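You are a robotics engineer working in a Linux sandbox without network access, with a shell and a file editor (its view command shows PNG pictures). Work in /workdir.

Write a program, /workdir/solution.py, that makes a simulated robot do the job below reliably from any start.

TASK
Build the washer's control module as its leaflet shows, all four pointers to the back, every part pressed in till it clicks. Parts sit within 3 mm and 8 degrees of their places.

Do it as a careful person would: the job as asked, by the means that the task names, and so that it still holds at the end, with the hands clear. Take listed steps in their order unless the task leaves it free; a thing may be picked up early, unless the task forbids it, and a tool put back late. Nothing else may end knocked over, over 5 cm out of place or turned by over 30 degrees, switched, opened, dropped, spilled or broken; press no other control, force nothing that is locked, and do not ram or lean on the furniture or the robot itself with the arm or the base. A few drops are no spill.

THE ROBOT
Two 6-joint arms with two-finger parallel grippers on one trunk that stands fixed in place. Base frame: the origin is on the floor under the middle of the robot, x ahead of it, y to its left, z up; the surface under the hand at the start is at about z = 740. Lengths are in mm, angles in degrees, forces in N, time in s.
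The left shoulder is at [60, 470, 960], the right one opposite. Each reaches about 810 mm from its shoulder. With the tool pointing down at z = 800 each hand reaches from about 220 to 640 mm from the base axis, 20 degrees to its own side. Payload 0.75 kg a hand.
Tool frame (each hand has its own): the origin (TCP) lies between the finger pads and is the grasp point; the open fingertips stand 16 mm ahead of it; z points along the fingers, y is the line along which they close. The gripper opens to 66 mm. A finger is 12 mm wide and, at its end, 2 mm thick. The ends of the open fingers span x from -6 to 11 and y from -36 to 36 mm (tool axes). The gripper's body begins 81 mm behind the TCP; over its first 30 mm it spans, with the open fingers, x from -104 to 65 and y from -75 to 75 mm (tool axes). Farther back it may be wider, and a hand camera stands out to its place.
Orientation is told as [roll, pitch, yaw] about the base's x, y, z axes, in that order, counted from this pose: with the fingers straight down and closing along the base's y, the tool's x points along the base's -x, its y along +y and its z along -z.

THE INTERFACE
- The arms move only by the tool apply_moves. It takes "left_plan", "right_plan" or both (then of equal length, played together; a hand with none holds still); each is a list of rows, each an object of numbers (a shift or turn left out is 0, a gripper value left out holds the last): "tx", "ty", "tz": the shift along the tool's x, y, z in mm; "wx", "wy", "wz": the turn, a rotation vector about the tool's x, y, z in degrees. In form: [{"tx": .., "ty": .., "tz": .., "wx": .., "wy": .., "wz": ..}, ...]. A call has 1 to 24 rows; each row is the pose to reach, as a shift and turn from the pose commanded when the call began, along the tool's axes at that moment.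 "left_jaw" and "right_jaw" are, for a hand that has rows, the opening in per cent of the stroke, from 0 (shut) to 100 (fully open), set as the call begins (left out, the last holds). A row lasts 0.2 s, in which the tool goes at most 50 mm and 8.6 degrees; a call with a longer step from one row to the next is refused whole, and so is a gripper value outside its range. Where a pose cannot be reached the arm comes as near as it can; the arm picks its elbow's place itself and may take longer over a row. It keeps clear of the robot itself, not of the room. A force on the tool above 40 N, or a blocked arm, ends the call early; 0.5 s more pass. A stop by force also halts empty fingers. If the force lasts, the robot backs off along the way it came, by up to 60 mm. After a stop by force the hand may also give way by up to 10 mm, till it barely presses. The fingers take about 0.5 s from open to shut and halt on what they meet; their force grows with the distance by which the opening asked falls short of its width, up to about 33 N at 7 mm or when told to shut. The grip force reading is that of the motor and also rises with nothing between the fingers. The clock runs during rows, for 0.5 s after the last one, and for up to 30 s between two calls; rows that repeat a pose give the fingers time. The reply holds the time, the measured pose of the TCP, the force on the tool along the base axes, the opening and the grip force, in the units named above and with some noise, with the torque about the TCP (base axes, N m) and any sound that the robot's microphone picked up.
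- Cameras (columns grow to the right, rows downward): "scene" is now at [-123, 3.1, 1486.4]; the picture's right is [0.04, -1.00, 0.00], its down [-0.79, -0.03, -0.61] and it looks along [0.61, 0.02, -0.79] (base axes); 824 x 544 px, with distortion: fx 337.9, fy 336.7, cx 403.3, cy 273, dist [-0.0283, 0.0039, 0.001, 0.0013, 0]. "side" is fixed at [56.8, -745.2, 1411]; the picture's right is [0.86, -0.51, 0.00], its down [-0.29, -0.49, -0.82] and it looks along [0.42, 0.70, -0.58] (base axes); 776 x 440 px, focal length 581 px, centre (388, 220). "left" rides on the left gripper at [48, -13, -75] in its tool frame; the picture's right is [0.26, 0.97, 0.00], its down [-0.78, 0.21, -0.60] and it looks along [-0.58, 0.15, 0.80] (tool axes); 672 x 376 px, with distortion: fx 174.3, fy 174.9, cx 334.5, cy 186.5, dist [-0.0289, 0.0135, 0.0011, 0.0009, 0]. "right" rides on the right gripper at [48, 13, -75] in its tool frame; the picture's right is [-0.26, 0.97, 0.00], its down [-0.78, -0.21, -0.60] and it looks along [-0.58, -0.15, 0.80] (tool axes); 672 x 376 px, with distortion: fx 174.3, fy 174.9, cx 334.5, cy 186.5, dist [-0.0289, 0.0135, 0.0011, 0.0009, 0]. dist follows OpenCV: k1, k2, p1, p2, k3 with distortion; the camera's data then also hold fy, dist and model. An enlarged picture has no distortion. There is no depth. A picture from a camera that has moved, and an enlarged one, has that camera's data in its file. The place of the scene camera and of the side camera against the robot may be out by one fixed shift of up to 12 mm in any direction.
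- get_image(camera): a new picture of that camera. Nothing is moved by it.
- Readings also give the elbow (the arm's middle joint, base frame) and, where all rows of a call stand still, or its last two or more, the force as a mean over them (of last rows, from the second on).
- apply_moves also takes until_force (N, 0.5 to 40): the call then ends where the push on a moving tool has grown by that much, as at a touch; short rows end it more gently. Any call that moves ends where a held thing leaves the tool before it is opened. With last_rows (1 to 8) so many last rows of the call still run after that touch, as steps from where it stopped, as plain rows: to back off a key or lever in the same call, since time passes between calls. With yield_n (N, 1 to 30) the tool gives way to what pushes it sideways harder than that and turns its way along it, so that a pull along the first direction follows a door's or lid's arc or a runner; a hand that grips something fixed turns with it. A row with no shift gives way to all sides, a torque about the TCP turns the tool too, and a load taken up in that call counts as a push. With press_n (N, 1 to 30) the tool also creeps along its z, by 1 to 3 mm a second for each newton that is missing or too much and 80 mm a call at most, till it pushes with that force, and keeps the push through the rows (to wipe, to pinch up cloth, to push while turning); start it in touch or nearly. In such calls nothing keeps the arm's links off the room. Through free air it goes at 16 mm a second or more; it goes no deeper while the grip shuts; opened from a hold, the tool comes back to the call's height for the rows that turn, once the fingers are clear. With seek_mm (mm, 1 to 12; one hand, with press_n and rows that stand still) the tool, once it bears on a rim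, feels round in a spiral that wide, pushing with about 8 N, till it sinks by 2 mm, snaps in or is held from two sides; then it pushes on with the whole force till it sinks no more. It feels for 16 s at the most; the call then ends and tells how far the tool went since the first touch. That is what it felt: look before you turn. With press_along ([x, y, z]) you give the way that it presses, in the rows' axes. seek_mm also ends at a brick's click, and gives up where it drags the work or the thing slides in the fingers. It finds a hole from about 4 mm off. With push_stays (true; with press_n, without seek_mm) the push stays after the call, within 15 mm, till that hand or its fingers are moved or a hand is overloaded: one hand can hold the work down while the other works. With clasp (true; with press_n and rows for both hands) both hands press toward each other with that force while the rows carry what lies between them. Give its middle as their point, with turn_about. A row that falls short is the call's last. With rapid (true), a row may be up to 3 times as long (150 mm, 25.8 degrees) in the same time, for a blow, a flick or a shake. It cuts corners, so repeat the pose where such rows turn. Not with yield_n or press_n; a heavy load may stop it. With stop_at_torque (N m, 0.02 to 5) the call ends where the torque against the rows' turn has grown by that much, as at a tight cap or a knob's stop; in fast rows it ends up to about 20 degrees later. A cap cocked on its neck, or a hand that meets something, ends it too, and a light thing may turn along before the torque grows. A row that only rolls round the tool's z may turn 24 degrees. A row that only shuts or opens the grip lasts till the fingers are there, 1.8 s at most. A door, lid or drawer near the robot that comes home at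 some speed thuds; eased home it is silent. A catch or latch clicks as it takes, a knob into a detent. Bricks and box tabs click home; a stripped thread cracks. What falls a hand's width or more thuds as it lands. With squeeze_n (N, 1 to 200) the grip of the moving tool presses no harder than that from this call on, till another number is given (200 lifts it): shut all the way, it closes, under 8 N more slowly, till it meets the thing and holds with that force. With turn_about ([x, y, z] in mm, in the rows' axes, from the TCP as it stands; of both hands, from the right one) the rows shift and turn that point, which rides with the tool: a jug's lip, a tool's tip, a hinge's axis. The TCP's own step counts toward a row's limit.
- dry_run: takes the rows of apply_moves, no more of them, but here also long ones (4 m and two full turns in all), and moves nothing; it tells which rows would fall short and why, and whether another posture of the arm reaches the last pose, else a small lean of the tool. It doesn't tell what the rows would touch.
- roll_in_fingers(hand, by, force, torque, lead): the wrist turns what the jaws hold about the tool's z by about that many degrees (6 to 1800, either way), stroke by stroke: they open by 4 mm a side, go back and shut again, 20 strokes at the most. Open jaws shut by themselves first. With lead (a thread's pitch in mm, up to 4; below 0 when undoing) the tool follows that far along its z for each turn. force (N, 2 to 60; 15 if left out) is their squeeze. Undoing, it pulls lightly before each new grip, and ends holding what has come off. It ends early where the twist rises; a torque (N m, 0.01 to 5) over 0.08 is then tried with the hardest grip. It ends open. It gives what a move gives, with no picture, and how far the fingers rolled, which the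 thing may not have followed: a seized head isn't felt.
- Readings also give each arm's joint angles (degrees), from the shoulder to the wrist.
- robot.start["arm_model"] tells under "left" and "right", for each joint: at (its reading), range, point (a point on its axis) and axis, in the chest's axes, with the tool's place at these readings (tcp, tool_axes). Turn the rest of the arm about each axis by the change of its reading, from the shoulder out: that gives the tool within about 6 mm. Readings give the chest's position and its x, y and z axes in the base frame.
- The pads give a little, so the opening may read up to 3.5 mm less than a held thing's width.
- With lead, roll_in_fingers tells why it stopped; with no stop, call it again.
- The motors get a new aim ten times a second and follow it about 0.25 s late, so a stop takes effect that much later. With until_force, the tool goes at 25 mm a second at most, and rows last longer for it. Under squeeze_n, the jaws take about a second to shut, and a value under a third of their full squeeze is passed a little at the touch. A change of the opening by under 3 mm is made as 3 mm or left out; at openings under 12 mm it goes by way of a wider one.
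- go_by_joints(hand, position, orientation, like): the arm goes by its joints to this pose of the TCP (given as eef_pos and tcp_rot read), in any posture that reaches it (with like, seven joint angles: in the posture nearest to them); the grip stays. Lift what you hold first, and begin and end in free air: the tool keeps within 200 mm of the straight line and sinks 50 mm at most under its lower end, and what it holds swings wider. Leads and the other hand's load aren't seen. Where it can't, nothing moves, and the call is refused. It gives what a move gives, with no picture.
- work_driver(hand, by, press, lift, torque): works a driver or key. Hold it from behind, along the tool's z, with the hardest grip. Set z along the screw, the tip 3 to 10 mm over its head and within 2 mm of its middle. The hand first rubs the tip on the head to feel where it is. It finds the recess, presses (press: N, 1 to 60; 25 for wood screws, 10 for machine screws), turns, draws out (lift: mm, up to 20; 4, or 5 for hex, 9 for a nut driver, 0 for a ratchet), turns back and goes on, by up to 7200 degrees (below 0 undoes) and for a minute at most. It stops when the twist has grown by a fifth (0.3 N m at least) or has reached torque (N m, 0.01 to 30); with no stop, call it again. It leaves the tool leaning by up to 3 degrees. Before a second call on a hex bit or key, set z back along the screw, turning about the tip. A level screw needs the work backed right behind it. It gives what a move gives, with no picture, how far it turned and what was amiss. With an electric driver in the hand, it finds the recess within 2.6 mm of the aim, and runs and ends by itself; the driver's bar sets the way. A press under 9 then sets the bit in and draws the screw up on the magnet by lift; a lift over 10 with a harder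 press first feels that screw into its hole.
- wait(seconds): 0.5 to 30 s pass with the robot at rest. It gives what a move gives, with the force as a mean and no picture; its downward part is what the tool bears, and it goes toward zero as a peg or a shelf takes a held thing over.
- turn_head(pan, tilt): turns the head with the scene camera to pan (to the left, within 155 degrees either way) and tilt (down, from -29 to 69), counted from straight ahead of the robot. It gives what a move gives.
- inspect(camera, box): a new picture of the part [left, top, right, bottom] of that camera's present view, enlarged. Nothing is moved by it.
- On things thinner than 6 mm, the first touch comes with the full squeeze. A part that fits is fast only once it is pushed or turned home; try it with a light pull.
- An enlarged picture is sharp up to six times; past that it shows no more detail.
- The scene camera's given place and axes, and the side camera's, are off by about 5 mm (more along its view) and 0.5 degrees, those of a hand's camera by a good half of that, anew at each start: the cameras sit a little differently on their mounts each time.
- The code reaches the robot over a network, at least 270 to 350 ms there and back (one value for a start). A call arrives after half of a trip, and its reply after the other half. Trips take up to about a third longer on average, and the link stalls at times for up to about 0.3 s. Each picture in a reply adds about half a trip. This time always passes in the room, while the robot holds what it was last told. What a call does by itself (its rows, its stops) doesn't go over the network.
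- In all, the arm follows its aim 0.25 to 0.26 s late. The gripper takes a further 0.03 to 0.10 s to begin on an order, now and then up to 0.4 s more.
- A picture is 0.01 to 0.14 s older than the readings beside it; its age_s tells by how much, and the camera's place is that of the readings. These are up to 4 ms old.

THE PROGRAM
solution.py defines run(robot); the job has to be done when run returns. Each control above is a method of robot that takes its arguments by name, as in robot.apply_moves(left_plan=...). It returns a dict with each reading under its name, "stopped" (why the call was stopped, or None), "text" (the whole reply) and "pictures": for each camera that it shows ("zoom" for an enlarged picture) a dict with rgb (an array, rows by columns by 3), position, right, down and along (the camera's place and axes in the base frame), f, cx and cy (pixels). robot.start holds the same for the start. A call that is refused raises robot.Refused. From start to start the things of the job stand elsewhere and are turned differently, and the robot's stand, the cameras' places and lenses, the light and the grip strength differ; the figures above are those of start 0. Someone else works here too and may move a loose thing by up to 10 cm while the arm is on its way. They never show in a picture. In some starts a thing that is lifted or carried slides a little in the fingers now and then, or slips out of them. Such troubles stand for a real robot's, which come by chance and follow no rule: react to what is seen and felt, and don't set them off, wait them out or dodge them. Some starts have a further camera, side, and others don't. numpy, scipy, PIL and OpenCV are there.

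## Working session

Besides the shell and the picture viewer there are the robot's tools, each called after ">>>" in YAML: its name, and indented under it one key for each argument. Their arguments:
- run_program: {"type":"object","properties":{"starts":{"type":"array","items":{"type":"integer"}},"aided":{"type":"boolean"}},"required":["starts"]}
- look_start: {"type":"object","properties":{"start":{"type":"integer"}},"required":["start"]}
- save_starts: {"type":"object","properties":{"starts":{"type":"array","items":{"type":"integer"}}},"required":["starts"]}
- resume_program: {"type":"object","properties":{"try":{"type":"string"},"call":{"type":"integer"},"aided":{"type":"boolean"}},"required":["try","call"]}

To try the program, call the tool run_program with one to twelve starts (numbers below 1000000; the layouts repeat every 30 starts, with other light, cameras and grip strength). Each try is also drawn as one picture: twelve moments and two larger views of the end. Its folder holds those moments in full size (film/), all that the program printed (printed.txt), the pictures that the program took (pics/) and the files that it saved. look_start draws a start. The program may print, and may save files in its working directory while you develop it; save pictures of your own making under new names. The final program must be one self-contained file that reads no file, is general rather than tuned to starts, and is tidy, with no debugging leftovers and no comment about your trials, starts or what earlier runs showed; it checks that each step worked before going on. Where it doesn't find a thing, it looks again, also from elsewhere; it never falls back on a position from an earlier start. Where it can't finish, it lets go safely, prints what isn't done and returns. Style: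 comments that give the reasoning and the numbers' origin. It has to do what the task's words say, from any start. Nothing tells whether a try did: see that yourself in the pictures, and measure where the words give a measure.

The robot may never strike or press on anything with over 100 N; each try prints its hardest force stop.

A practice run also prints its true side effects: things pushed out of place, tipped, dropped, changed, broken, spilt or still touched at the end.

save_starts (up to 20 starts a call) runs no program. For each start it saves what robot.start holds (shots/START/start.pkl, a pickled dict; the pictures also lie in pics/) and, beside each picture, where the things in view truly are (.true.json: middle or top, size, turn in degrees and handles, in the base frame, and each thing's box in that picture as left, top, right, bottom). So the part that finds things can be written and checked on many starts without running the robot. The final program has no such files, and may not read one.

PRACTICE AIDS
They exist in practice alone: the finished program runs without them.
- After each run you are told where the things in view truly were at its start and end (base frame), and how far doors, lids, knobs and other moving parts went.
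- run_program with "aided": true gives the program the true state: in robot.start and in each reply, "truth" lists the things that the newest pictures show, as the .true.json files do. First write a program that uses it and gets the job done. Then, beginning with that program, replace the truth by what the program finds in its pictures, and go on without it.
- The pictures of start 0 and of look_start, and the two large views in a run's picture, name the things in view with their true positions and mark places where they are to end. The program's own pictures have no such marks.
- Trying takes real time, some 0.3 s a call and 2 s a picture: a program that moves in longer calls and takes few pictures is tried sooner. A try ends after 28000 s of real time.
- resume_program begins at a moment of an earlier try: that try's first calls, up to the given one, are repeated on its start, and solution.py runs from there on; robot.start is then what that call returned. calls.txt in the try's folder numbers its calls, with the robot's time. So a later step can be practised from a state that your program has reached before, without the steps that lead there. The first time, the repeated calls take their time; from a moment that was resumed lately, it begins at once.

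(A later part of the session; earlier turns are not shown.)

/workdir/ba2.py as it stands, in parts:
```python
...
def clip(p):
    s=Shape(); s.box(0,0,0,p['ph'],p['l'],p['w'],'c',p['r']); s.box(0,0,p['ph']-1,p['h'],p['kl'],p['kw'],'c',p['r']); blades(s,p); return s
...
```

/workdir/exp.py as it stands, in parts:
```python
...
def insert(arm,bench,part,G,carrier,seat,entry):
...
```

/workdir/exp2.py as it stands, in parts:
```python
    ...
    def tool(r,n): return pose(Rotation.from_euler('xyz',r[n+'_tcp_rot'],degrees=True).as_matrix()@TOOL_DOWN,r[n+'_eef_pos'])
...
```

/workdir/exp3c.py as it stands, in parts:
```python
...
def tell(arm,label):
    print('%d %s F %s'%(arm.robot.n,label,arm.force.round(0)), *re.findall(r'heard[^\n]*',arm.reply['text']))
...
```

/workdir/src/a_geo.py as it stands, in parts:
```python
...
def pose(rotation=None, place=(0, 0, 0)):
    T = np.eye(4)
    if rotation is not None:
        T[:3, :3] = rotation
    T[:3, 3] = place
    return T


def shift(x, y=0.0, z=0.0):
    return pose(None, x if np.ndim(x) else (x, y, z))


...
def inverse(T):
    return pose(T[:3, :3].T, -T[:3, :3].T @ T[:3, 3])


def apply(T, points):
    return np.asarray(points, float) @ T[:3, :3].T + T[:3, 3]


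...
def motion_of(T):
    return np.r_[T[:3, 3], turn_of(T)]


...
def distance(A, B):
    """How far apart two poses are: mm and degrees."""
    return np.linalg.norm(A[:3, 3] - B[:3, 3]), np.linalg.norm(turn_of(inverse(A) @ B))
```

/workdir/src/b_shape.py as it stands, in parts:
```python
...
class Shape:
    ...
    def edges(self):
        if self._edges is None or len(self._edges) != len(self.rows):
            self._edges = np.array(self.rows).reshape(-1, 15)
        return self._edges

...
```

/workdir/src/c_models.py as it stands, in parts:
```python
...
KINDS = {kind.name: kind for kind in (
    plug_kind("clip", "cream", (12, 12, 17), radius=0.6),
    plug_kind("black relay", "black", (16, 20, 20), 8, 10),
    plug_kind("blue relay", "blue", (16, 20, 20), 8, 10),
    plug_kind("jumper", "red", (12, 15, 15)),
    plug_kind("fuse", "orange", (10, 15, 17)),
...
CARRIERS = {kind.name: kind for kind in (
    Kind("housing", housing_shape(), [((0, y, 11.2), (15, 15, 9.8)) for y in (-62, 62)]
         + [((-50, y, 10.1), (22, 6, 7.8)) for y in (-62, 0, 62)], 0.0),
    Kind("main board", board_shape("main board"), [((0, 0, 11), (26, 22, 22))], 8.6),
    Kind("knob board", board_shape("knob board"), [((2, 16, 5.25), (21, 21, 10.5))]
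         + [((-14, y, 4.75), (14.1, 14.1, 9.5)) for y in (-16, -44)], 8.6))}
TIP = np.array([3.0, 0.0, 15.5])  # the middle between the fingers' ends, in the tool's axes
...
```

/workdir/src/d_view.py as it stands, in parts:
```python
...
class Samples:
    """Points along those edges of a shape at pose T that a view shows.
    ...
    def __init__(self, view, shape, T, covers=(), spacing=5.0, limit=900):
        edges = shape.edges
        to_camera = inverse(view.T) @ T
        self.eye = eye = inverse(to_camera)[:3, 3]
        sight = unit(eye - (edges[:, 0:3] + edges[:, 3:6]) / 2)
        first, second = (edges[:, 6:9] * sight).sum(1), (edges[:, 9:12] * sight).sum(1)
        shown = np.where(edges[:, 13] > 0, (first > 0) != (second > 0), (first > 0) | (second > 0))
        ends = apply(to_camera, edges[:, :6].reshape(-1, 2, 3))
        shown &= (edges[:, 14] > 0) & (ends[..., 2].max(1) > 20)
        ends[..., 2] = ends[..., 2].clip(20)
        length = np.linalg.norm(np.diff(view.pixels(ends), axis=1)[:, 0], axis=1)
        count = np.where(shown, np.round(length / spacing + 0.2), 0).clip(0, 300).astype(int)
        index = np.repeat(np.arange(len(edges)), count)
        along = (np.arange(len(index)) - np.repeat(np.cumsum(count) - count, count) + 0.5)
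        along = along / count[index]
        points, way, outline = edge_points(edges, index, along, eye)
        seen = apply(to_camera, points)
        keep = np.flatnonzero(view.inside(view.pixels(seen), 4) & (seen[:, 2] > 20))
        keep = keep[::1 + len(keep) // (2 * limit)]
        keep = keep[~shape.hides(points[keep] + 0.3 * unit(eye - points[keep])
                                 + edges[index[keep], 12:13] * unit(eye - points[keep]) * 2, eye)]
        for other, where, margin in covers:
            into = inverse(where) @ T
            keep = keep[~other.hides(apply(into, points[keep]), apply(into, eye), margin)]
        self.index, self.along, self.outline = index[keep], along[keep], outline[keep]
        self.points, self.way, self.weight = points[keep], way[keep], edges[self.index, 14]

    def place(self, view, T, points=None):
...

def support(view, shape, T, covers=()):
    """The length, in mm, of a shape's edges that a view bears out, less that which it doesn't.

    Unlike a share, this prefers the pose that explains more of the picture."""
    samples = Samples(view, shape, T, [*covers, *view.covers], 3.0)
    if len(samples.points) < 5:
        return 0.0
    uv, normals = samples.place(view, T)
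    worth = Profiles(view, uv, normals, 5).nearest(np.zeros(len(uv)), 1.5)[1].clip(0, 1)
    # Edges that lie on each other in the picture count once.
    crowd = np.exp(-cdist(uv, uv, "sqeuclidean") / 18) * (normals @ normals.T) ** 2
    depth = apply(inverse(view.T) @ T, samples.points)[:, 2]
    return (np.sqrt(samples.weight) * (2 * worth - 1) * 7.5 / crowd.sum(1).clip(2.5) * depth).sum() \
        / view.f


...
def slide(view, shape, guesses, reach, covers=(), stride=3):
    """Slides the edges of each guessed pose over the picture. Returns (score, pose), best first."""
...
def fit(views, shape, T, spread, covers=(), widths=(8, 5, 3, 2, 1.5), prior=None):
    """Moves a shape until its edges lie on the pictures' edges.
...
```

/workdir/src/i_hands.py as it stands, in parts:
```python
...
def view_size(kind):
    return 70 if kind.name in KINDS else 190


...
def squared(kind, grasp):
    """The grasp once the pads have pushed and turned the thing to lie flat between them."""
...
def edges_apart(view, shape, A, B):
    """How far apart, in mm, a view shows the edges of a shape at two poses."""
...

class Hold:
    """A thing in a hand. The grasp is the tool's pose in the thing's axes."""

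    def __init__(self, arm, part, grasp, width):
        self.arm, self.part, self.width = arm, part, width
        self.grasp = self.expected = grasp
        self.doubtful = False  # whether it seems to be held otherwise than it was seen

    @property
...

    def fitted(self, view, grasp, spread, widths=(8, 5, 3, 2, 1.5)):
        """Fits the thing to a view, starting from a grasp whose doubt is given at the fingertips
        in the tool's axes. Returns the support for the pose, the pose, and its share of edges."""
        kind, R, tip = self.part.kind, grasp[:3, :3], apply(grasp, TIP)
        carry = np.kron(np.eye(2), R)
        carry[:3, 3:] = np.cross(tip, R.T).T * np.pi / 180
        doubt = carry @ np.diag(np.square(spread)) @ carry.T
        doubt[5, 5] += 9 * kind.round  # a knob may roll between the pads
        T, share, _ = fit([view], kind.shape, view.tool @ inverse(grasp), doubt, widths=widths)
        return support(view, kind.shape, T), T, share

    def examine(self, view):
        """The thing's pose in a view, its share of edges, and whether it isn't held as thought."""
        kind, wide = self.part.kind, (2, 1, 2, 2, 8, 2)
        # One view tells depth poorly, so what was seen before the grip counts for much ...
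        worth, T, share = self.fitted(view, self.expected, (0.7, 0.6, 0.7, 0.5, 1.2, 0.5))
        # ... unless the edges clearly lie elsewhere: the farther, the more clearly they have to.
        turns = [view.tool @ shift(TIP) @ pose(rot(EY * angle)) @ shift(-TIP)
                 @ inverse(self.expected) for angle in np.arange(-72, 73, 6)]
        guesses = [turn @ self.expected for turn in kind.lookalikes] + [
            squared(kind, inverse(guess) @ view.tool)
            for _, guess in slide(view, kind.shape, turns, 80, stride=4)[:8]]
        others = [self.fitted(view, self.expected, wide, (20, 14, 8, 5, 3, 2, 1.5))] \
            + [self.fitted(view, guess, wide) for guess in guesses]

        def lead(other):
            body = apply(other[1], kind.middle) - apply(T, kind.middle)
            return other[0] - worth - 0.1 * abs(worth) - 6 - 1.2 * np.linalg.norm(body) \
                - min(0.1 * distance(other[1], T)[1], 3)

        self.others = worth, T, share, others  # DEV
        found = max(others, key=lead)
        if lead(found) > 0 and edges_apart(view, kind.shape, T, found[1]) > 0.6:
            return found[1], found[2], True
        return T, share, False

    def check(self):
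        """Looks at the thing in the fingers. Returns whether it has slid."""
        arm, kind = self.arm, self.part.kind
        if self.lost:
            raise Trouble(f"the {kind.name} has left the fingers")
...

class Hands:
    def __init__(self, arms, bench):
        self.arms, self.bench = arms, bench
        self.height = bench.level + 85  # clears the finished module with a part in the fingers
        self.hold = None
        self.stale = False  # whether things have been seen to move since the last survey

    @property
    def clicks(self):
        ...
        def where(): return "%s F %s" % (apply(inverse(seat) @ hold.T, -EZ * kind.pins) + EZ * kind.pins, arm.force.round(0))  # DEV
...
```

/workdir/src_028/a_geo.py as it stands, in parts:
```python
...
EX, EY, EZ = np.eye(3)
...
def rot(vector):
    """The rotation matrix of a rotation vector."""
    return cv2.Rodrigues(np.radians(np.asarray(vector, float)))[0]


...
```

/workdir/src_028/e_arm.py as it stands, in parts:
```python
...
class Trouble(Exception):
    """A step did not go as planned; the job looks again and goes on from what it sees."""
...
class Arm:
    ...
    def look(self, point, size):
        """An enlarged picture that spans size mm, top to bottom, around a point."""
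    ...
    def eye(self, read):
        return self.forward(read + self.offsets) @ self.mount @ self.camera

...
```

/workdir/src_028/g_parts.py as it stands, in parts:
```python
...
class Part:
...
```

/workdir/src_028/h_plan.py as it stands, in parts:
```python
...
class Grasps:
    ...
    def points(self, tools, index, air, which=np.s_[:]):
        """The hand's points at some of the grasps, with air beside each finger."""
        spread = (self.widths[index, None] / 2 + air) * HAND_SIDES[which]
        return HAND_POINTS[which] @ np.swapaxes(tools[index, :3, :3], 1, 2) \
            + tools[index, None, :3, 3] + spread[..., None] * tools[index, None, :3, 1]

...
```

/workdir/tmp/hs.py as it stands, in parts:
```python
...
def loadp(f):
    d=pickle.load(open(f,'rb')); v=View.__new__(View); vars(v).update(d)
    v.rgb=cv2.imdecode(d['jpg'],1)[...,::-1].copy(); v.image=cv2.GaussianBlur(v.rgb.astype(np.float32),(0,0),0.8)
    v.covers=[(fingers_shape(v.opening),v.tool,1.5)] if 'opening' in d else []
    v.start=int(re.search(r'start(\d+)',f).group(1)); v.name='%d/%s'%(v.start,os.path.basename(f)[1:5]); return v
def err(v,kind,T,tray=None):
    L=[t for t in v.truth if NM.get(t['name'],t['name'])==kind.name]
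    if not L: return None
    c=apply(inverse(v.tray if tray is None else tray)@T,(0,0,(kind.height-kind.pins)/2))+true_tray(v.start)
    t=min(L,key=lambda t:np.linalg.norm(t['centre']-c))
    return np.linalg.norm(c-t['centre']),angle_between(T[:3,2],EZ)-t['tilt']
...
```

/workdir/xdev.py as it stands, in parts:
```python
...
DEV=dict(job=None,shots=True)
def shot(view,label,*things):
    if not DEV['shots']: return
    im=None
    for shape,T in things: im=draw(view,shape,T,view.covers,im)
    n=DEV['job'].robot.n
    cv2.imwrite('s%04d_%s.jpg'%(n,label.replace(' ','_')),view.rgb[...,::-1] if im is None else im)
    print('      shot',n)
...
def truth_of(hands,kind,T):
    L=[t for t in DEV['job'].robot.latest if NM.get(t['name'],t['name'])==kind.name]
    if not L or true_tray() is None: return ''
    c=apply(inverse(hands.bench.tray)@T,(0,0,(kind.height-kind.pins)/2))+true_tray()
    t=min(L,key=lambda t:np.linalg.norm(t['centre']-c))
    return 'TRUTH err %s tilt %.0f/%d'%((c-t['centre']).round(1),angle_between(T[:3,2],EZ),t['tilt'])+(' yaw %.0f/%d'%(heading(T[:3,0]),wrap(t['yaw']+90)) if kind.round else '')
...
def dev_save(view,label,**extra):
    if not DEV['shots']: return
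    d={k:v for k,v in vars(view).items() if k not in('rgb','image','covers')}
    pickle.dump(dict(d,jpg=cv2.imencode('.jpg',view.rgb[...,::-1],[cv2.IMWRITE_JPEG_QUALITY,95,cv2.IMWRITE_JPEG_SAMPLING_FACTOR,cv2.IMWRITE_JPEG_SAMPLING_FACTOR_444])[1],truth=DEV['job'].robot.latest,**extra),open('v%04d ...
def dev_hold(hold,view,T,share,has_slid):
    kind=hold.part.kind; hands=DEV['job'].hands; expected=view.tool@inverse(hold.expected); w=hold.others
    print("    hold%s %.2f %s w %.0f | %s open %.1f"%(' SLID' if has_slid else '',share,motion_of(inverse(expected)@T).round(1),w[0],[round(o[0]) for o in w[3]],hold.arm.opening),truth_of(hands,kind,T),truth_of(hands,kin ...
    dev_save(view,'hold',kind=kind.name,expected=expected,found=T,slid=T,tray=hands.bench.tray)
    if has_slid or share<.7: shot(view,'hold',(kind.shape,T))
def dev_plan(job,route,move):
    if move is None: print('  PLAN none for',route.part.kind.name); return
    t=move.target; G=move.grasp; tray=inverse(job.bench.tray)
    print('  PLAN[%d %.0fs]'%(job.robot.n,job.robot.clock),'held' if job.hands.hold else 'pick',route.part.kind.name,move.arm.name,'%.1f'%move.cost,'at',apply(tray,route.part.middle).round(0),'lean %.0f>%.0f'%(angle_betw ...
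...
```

View /workdir/tmp/o.png

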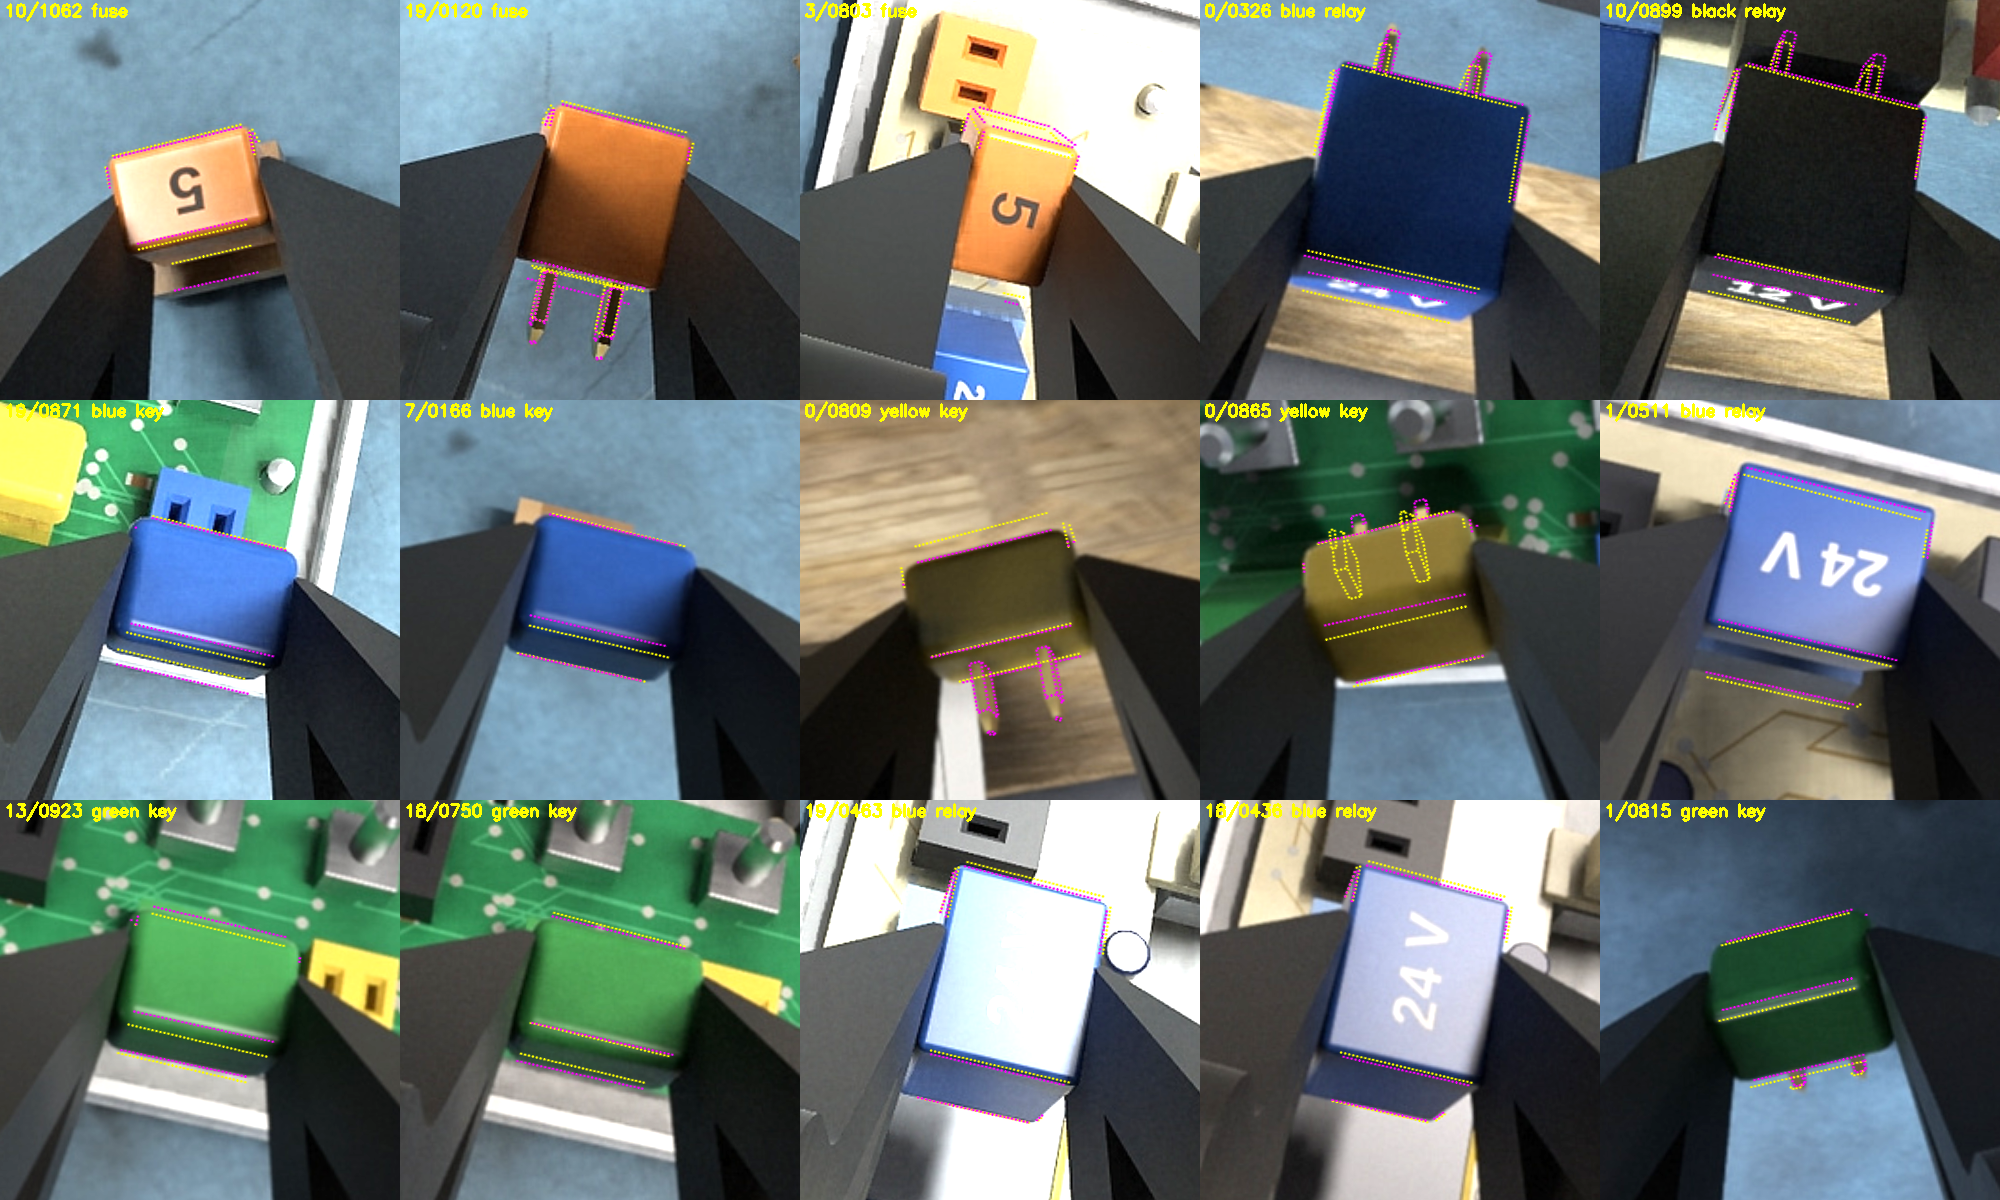

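```bash
cd /workdir && python - <<'E'
def sub(f,a,b,n=1):
    s=open(f).read(); assert s.count(a)>=1,(f,a); open(f,'w').write(s.replace(a,b,n))
sub('src/d_view.py','''        self.points, self.way, self.weight = points[keep], way[keep], edges[self.index, 14]
''','''        self.points, self.way = points[keep], way[keep]
        # Where a rounded crease shows depends on the light.
        self.weight = edges[self.index, 14] / np.where(self.outline, 1, 1 + edges[self.index, 12] ** 4)
''')
sub('src/d_view.py','''def support(view, shape, T, covers=()):
    """The length, in mm, of a shape's edges that a view bears out, less that which it doesn't.

    Unlike a share, this prefers the pose that explains more of the picture."""
    samples = Samples(view, shape, T, [*covers, *view.covers], 3.0)
    if len(samples.points) < 5:
        return 0.0''','''def support(view, kind, T, covers=()):
    """The length, in mm, of a thing's edges that a view bears out, less that which it doesn't: in
    all, and of what stands out below and above its body.

    Unlike a share, this prefers the pose that explains more of the picture."""
    samples = Samples(view, kind.shape, T, [*covers, *view.covers], 3.0)
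    if len(samples.points) < 5:
        return 0.0, 0.0''')
sub('src/d_view.py','''    return (np.sqrt(samples.weight) * (2 * worth - 1) * 7.5 / crowd.sum(1).clip(2.5) * depth).sum() \\
        / view.f
''','''    borne = np.sqrt(samples.weight) * (2 * worth - 1) * 7.5 / crowd.sum(1).clip(2.5) * depth / view.f
    return borne.sum(), borne[np.abs(samples.points[:, 2] - kind.middle[2]) > kind.middle[2] + 0.5].sum()
''')
s=open('src/i_hands.py').read()
a=s.index('    def fitted(self'); b=s.index('class Hands:')
s=s[:a]+'''    def fitted(self, view, grasp, spread, widths=(8, 5, 3, 2, 1.5)):
        """Fits the thing to a view, starting from a grasp whose doubt is given at the fingertips
        in the tool's axes."""
        kind, R, tip = self.part.kind, grasp[:3, :3], apply(grasp, TIP)
        carry = np.kron(np.eye(2), R)
        carry[:3, 3:] = np.cross(tip, R.T).T * np.pi / 180
        doubt = carry @ np.diag(np.square(spread)) @ carry.T
        doubt[5, 5] += 9 * kind.round  # a knob may roll between the pads
        T, share, _ = fit([view], kind.shape, view.tool @ inverse(grasp), doubt, widths=widths)
        return Fit(T, share, *support(view, kind, T))

    def examine(self, view):
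        """The thing's fit in a view, and whether it is held otherwise than it was gripped."""
        kind, narrow, wide = self.part.kind, (0.7, 0.6, 0.7, 0.5, 1.2, 0.5), (2, 1, 2, 2, 8, 2)
        # One view tells depth poorly, so what was seen before the grip counts for much ...
        plain = self.fitted(view, self.expected, narrow)

        def lead(other, surprise=1.0):
            """... unless the edges clearly lie elsewhere: the farther, the more clearly they must.
            That the pins point another way, only the pins themselves can tell."""
            off = np.linalg.norm(apply(other.T, kind.middle) - apply(plain.T, kind.middle))
            turned = distance(other.T, plain.T)[1]
            gain = other.support - plain.support - 0.1 * abs(plain.support) - 2 \\
                - surprise * (5 + 1.2 * off + min(0.4 * turned, 4))
            return other.pins - plain.pins - 9 if kind.pins and turned > 75 and gain > -6 else gain

        turns = [view.tool @ shift(TIP) @ pose(rot(EY * angle)) @ shift(-TIP)
                 @ inverse(self.expected) for angle in np.arange(-60, 61, 6)]
        guesses = [turn @ self.expected for turn in kind.lookalikes] + [
            squared(kind, inverse(guess) @ view.tool)
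            for _, guess in slide(view, kind.shape, turns, 80, stride=4)[:8]]
        others = [self.fitted(view, self.expected, wide, (20, 14, 8, 5, 3, 2, 1.5))] \\
            + [self.fitted(view, guess, wide) for guess in guesses]
        leads = [lead(other) for other in others]
        if self.slid:  # what has been seen before is no surprise, but may have been an error
            others.append(self.fitted(view, self.grasp, narrow))
            leads.append(lead(others[-1], 0.0))
        self.others = plain, others, leads  # DEV
        best = others[np.argmax(leads)]
        slid = max(leads) > 0 and edges_apart(view, kind.shape, plain.T, best.T) > 0.6
        return best if slid else plain, slid

    def check(self):
        """Looks at the thing in the fingers. Returns whether it has slid."""
        arm, kind = self.arm, self.part.kind
        if self.lost:
            raise Trouble(f"the {kind.name} has left the fingers")
        middle = kind.middle if kind.name in KINDS else apply(self.expected, TIP)
        view = arm.look(apply(self.T, middle), view_size(kind))
        found, self.slid = self.examine(view)
        dev_hold(self, view, found)  # DEV
        self.grasp = inverse(found.T) @ view.tool
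        if distance(self.grasp, self.expected)[1] > 25:
            self.expected = self.grasp
        self.doubtful |= found.share < 0.5
        return self.slid or self.doubtful


'''+s[b:]
s=s.replace('''        self.doubtful = False  # whether''','''        self.slid = False
        self.doubtful = False  # whether''')
s=s.replace('''class Hold:''','''Fit = collections.namedtuple("Fit", "T share support pins")


class Hold:''')
open('src/i_hands.py','w').write(s)
s=open('xdev.py').read()
a=s.index('def dev_hold'); b=s.index('def dev_plan')
s=s[:a]+'''def dev_hold(hold,view,found):
    kind=hold.part.kind; hands=DEV['job'].hands; expected=view.tool@inverse(hold.expected); w=hold.others; T=found.T
    print("    hold%s %.2f %s w %.0f lead %.0f open %.1f"%(' SLID' if hold.slid else '',found.share,motion_of(inverse(expected)@T).round(1),w[0].support,max(w[2]),hold.arm.opening),truth_of(hands,kind,T),truth_of(hands,kind,expected) if hold.slid else '')
    dev_save(view,'hold',kind=kind.name,expected=expected,found=T,slid=T,tray=hands.bench.tray)
    if hold.slid or found.share<.7: shot(view,'hold',(kind.shape,T))
'''+s[b:]
open('xdev.py','w').write(s)
E
cat > tmp/hs2.py <<'E'
import sys,time; sys.path.insert(0,'/workdir/tmp')
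from hs import *
cv2.setNumThreads(1)
def one(f):
    v=loadp(f); k={**KINDS,**CARRIERS}[v.kind]
    h=Hold(None,Part(k,None),inverse(v.expected)@v.tool,10); t=time.time()
    F,slid=h.examine(v); w=h.others; T=F.T
    e=lambda T: (err(v,k,T) if v.kind in KINDS else None) or (np.nan,np.nan)
    return dict(f=f,name=v.name,kind=v.kind,T=T,share=F.share,slid=slid,e0=e(v.expected),e=e(T),w=w[0].support,F=tuple(F),lead=max(w[2]),t=time.time()-t,move=distance(T,v.expected),
      flip=max([-99]+[l for o,l in zip(w[1],w[2]) if distance(o.T,v.expected)[1]>75]))
if __name__=='__main__':
    from multiprocessing import Pool
    R=Pool(2).map(one,sorted(glob.glob('runs/%s_start*/v*_hold.pkl'%sys.argv[1])))
    pickle.dump(R,open('tmp/hs.pkl','wb'))
    print('time',np.mean([r['t'] for r in R]))
    for r in R:
        if r['slid'] or r['e'][0]>4.5 or abs(r['e'][1])>6 or r['share']<.55 or r['flip']>-4:
            print(r['name'],r['kind'],'SLID' if r['slid'] else '','exp %.1f %.0f'%r['e0'],'-> %.1f %.0f'%r['e'],'share %.2f w %.0f lead %.0f flip %.0f'%(r['share'],r['w'],r['lead'],r['flip']),'move %.1f %.0f'%r['move'])
E
time OMP_NUM_THREADS=1 python tmp/hs2.py 028
```

```text
time 0.34616410525765007
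0/0139 housing SLID exp nan nan -> nan nan share 0.87 w 509 lead 87 flip -99 move 2.1 0
0/0326 blue relay SLID exp 2.9 -1 -> 2.8 7 share 0.96 w 53 lead 4 flip -16 move 1.8 10
0/0809 yellow key SLID exp nan nan -> nan nan share 0.90 w 17 lead 3 flip 3 move 8.0 87
0/0865 yellow key SLID exp nan nan -> nan nan share 0.86 w -2 lead 12 flip 12 move 8.0 95
1/0249 housing SLID exp nan nan -> nan nan share 0.89 w 539 lead 212 flip -99 move 3.0 1
1/0511 blue relay  exp 3.3 -11 -> 2.9 -11 share 0.93 w 50 lead -12 flip -22 move 1.1 0
1/0619 black relay SLID exp 2.8 -8 -> 1.5 -1 share 0.99 w 32 lead 12 flip -7 move 3.0 9
10/0629 blue relay SLID exp 7.2 -21 -> 1.0 0 share 0.92 w 55 lead 16 flip 16 move 19.2 178
10/0632 blue relay SLID exp 7.1 -178 -> 0.6 1 share 0.92 w 49 lead 18 flip 18 move 19.5 178
10/0648 blue relay SLID exp 7.5 -173 -> 0.7 1 share 0.94 w 49 lead 18 flip 18 move 19.7 178
10/0728 blue relay SLID exp 4.8 -89 -> 1.4 -1 share 0.90 w 43 lead 13 flip 13 move 13.4 89
10/0732 blue relay SLID exp 5.3 -89 -> 1.5 0 share 0.91 w 44 lead 10 flip 10 move 12.7 89
13/0269 clip SLID exp 1.2 1 -> 1.5 3 share 0.91 w 7 lead 11 flip -9 move 2.0 2
13/0272 clip SLID exp 1.0 -4 -> 1.9 -1 share 0.83 w 11 lead 2 flip -6 move 1.5 4
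13/0562 black relay SLID exp 2.1 -11 -> 0.9 0 share 0.85 w 28 lead 4 flip -6 move 3.0 11
13/0662 jumper SLID exp 4.1 -61 -> 1.2 -9 share 0.87 w 11 lead 29 flip 2 move 5.2 52
13/0676 jumper SLID exp 5.2 -61 -> 2.6 -10 share 0.88 w 11 lead 27 flip 2 move 5.2 52
13/0774 fuse  exp 2.0 5 -> 2.5 7 share 0.75 w 31 lead -1 flip -17 move 0.6 2
13/0830 fuse SLID exp 9.8 -63 -> 4.5 -40 share 0.86 w -10 lead 2 flip -10 move 12.3 23
13/0840 fuse  exp 5.2 -88 -> 5.0 -87 share 0.90 w 21 lead -12 flip -17 move 0.4 0
18/0514 black relay SLID exp 2.4 -6 -> 0.7 -0 share 0.94 w 27 lead 20 flip -9 move 2.8 6
18/1217 dial SLID exp 6.3 -2 -> 4.0 3 share 0.80 w 22 lead 48 flip -99 move 3.8 6
19/0122 fuse SLID exp 5.9 -63 -> 5.9 -0 share 0.98 w 21 lead 5 flip -18 move 6.5 63
19/0125 fuse  exp 4.1 -7 -> 4.6 -7 share 0.92 w 37 lead -10 flip -28 move 0.6 0
19/0277 clip SLID exp 16.8 62 -> 5.1 4 share 0.90 w -5 lead 2 flip -5 move 24.0 58
19/0711 fuse  exp 0.8 1 -> 1.0 1 share 0.63 w 9 lead 4 flip -3 move 0.3 0
3/0118 housing SLID exp nan nan -> nan nan share 0.87 w 179 lead 202 flip -99 move 2.3 0
3/0272 clip SLID exp 1.4 4 -> 1.8 2 share 0.96 w 6 lead 7 flip -10 move 1.3 1
3/0689 jumper  exp 7.5 -1 -> 7.5 -1 share 0.75 w 29 lead -1 flip -1 move 0.6 0
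3/0692 jumper SLID exp 8.5 -178 -> 1.4 1 share 0.87 w 21 lead 6 flip 6 move 15.3 179
3/0701 jumper SLID exp 9.1 -177 -> 2.2 1 share 0.89 w 27 lead 3 flip 3 move 15.2 179
5/0106 jumper SLID exp 2.4 -57 -> 1.4 -2 share 0.88 w -4 lead 44 flip 0 move 6.5 55
5/0116 jumper SLID exp 4.7 -72 -> 2.0 -8 share 0.82 w 14 lead 15 flip -1 move 7.2 67
5/0373 clip SLID exp 2.6 -1 -> 1.0 1 share 0.92 w -15 lead 104 flip -4 move 3.6 3
5/0581 black relay SLID exp 1.4 -1 -> 0.7 0 share 0.98 w 33 lead 15 flip -7 move 1.1 1
5/1226 knob SLID exp 3.6 -35 -> 1.5 -0 share 0.96 w -16 lead 82 flip -99 move 10.4 38
6/0570 blue relay SLID exp 2.5 -3 -> 5.1 85 share 0.86 w 41 lead 3 flip 3 move 14.3 90
6/0618 black relay SLID exp 2.2 -9 -> 0.8 -1 share 0.96 w 33 lead 7 flip -9 move 2.8 8
6/0723 jumper SLID exp 1.2 -8 -> 4.8 -1 share 0.90 w 41 lead 3 flip -26 move 3.4 7
7/0202 housing SLID exp nan nan -> nan nan share 0.93 w 609 lead 250 flip -99 move 4.2 1
7/0629 jumper SLID exp 10.0 -2 -> 1.9 1 share 0.85 w 30 lead 2 flip 2 move 16.0 179
7/0631 jumper SLID exp 9.2 -178 -> 1.6 0 share 0.88 w 27 lead 6 flip 6 move 15.9 179
7/0639 jumper SLID exp 9.4 -177 -> 1.9 1 share 0.83 w 21 lead 3 flip 3 move 15.8 179
real	1m54.277s
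user	3m36.107s
sys	0m5.133s
```

```bash
cd /workdir && ls runs/028_start3/pics | head -20; ls runs/028_start3/pics | wc -l; ls runs/028_start3/pics | tail -3; cat runs/028_start3/pics/$(ls runs/028_start3/pics | grep json | tail -1) | tr -d ' \n' | head -c 700; echo; ls runs/028_start3/s*_find.jpg | wc -l; grep -c inspect runs/028_start3/calls.txt; df -h /workdir | tail -1
```

```text
000_left.json
000_left.png
000_right.json
000_right.png
000_scene.json
000_scene.png
000_side.json
000_side.png
005_scene.json
005_scene.png
006_zoom.json
006_zoom.png
007_zoom.json
007_zoom.png
008_zoom.json
008_zoom.png
009_zoom.json
009_zoom.png
010_zoom.json
010_zoom.png
714
979_zoom.png
998_zoom.json
998_zoom.png
{"position":[377.8,121.8,905.5],"right":[0.2796,-0.9423,0.1842],"down":[-0.9565,-0.2901,-0.0324],"along":[0.084,-0.1671,-0.9824],"f":433.4,"cx":330.4,"cy":232.1,"age_s":0.032}
67
352
/dev/vda        252G  5.1G   77G   7% /
```

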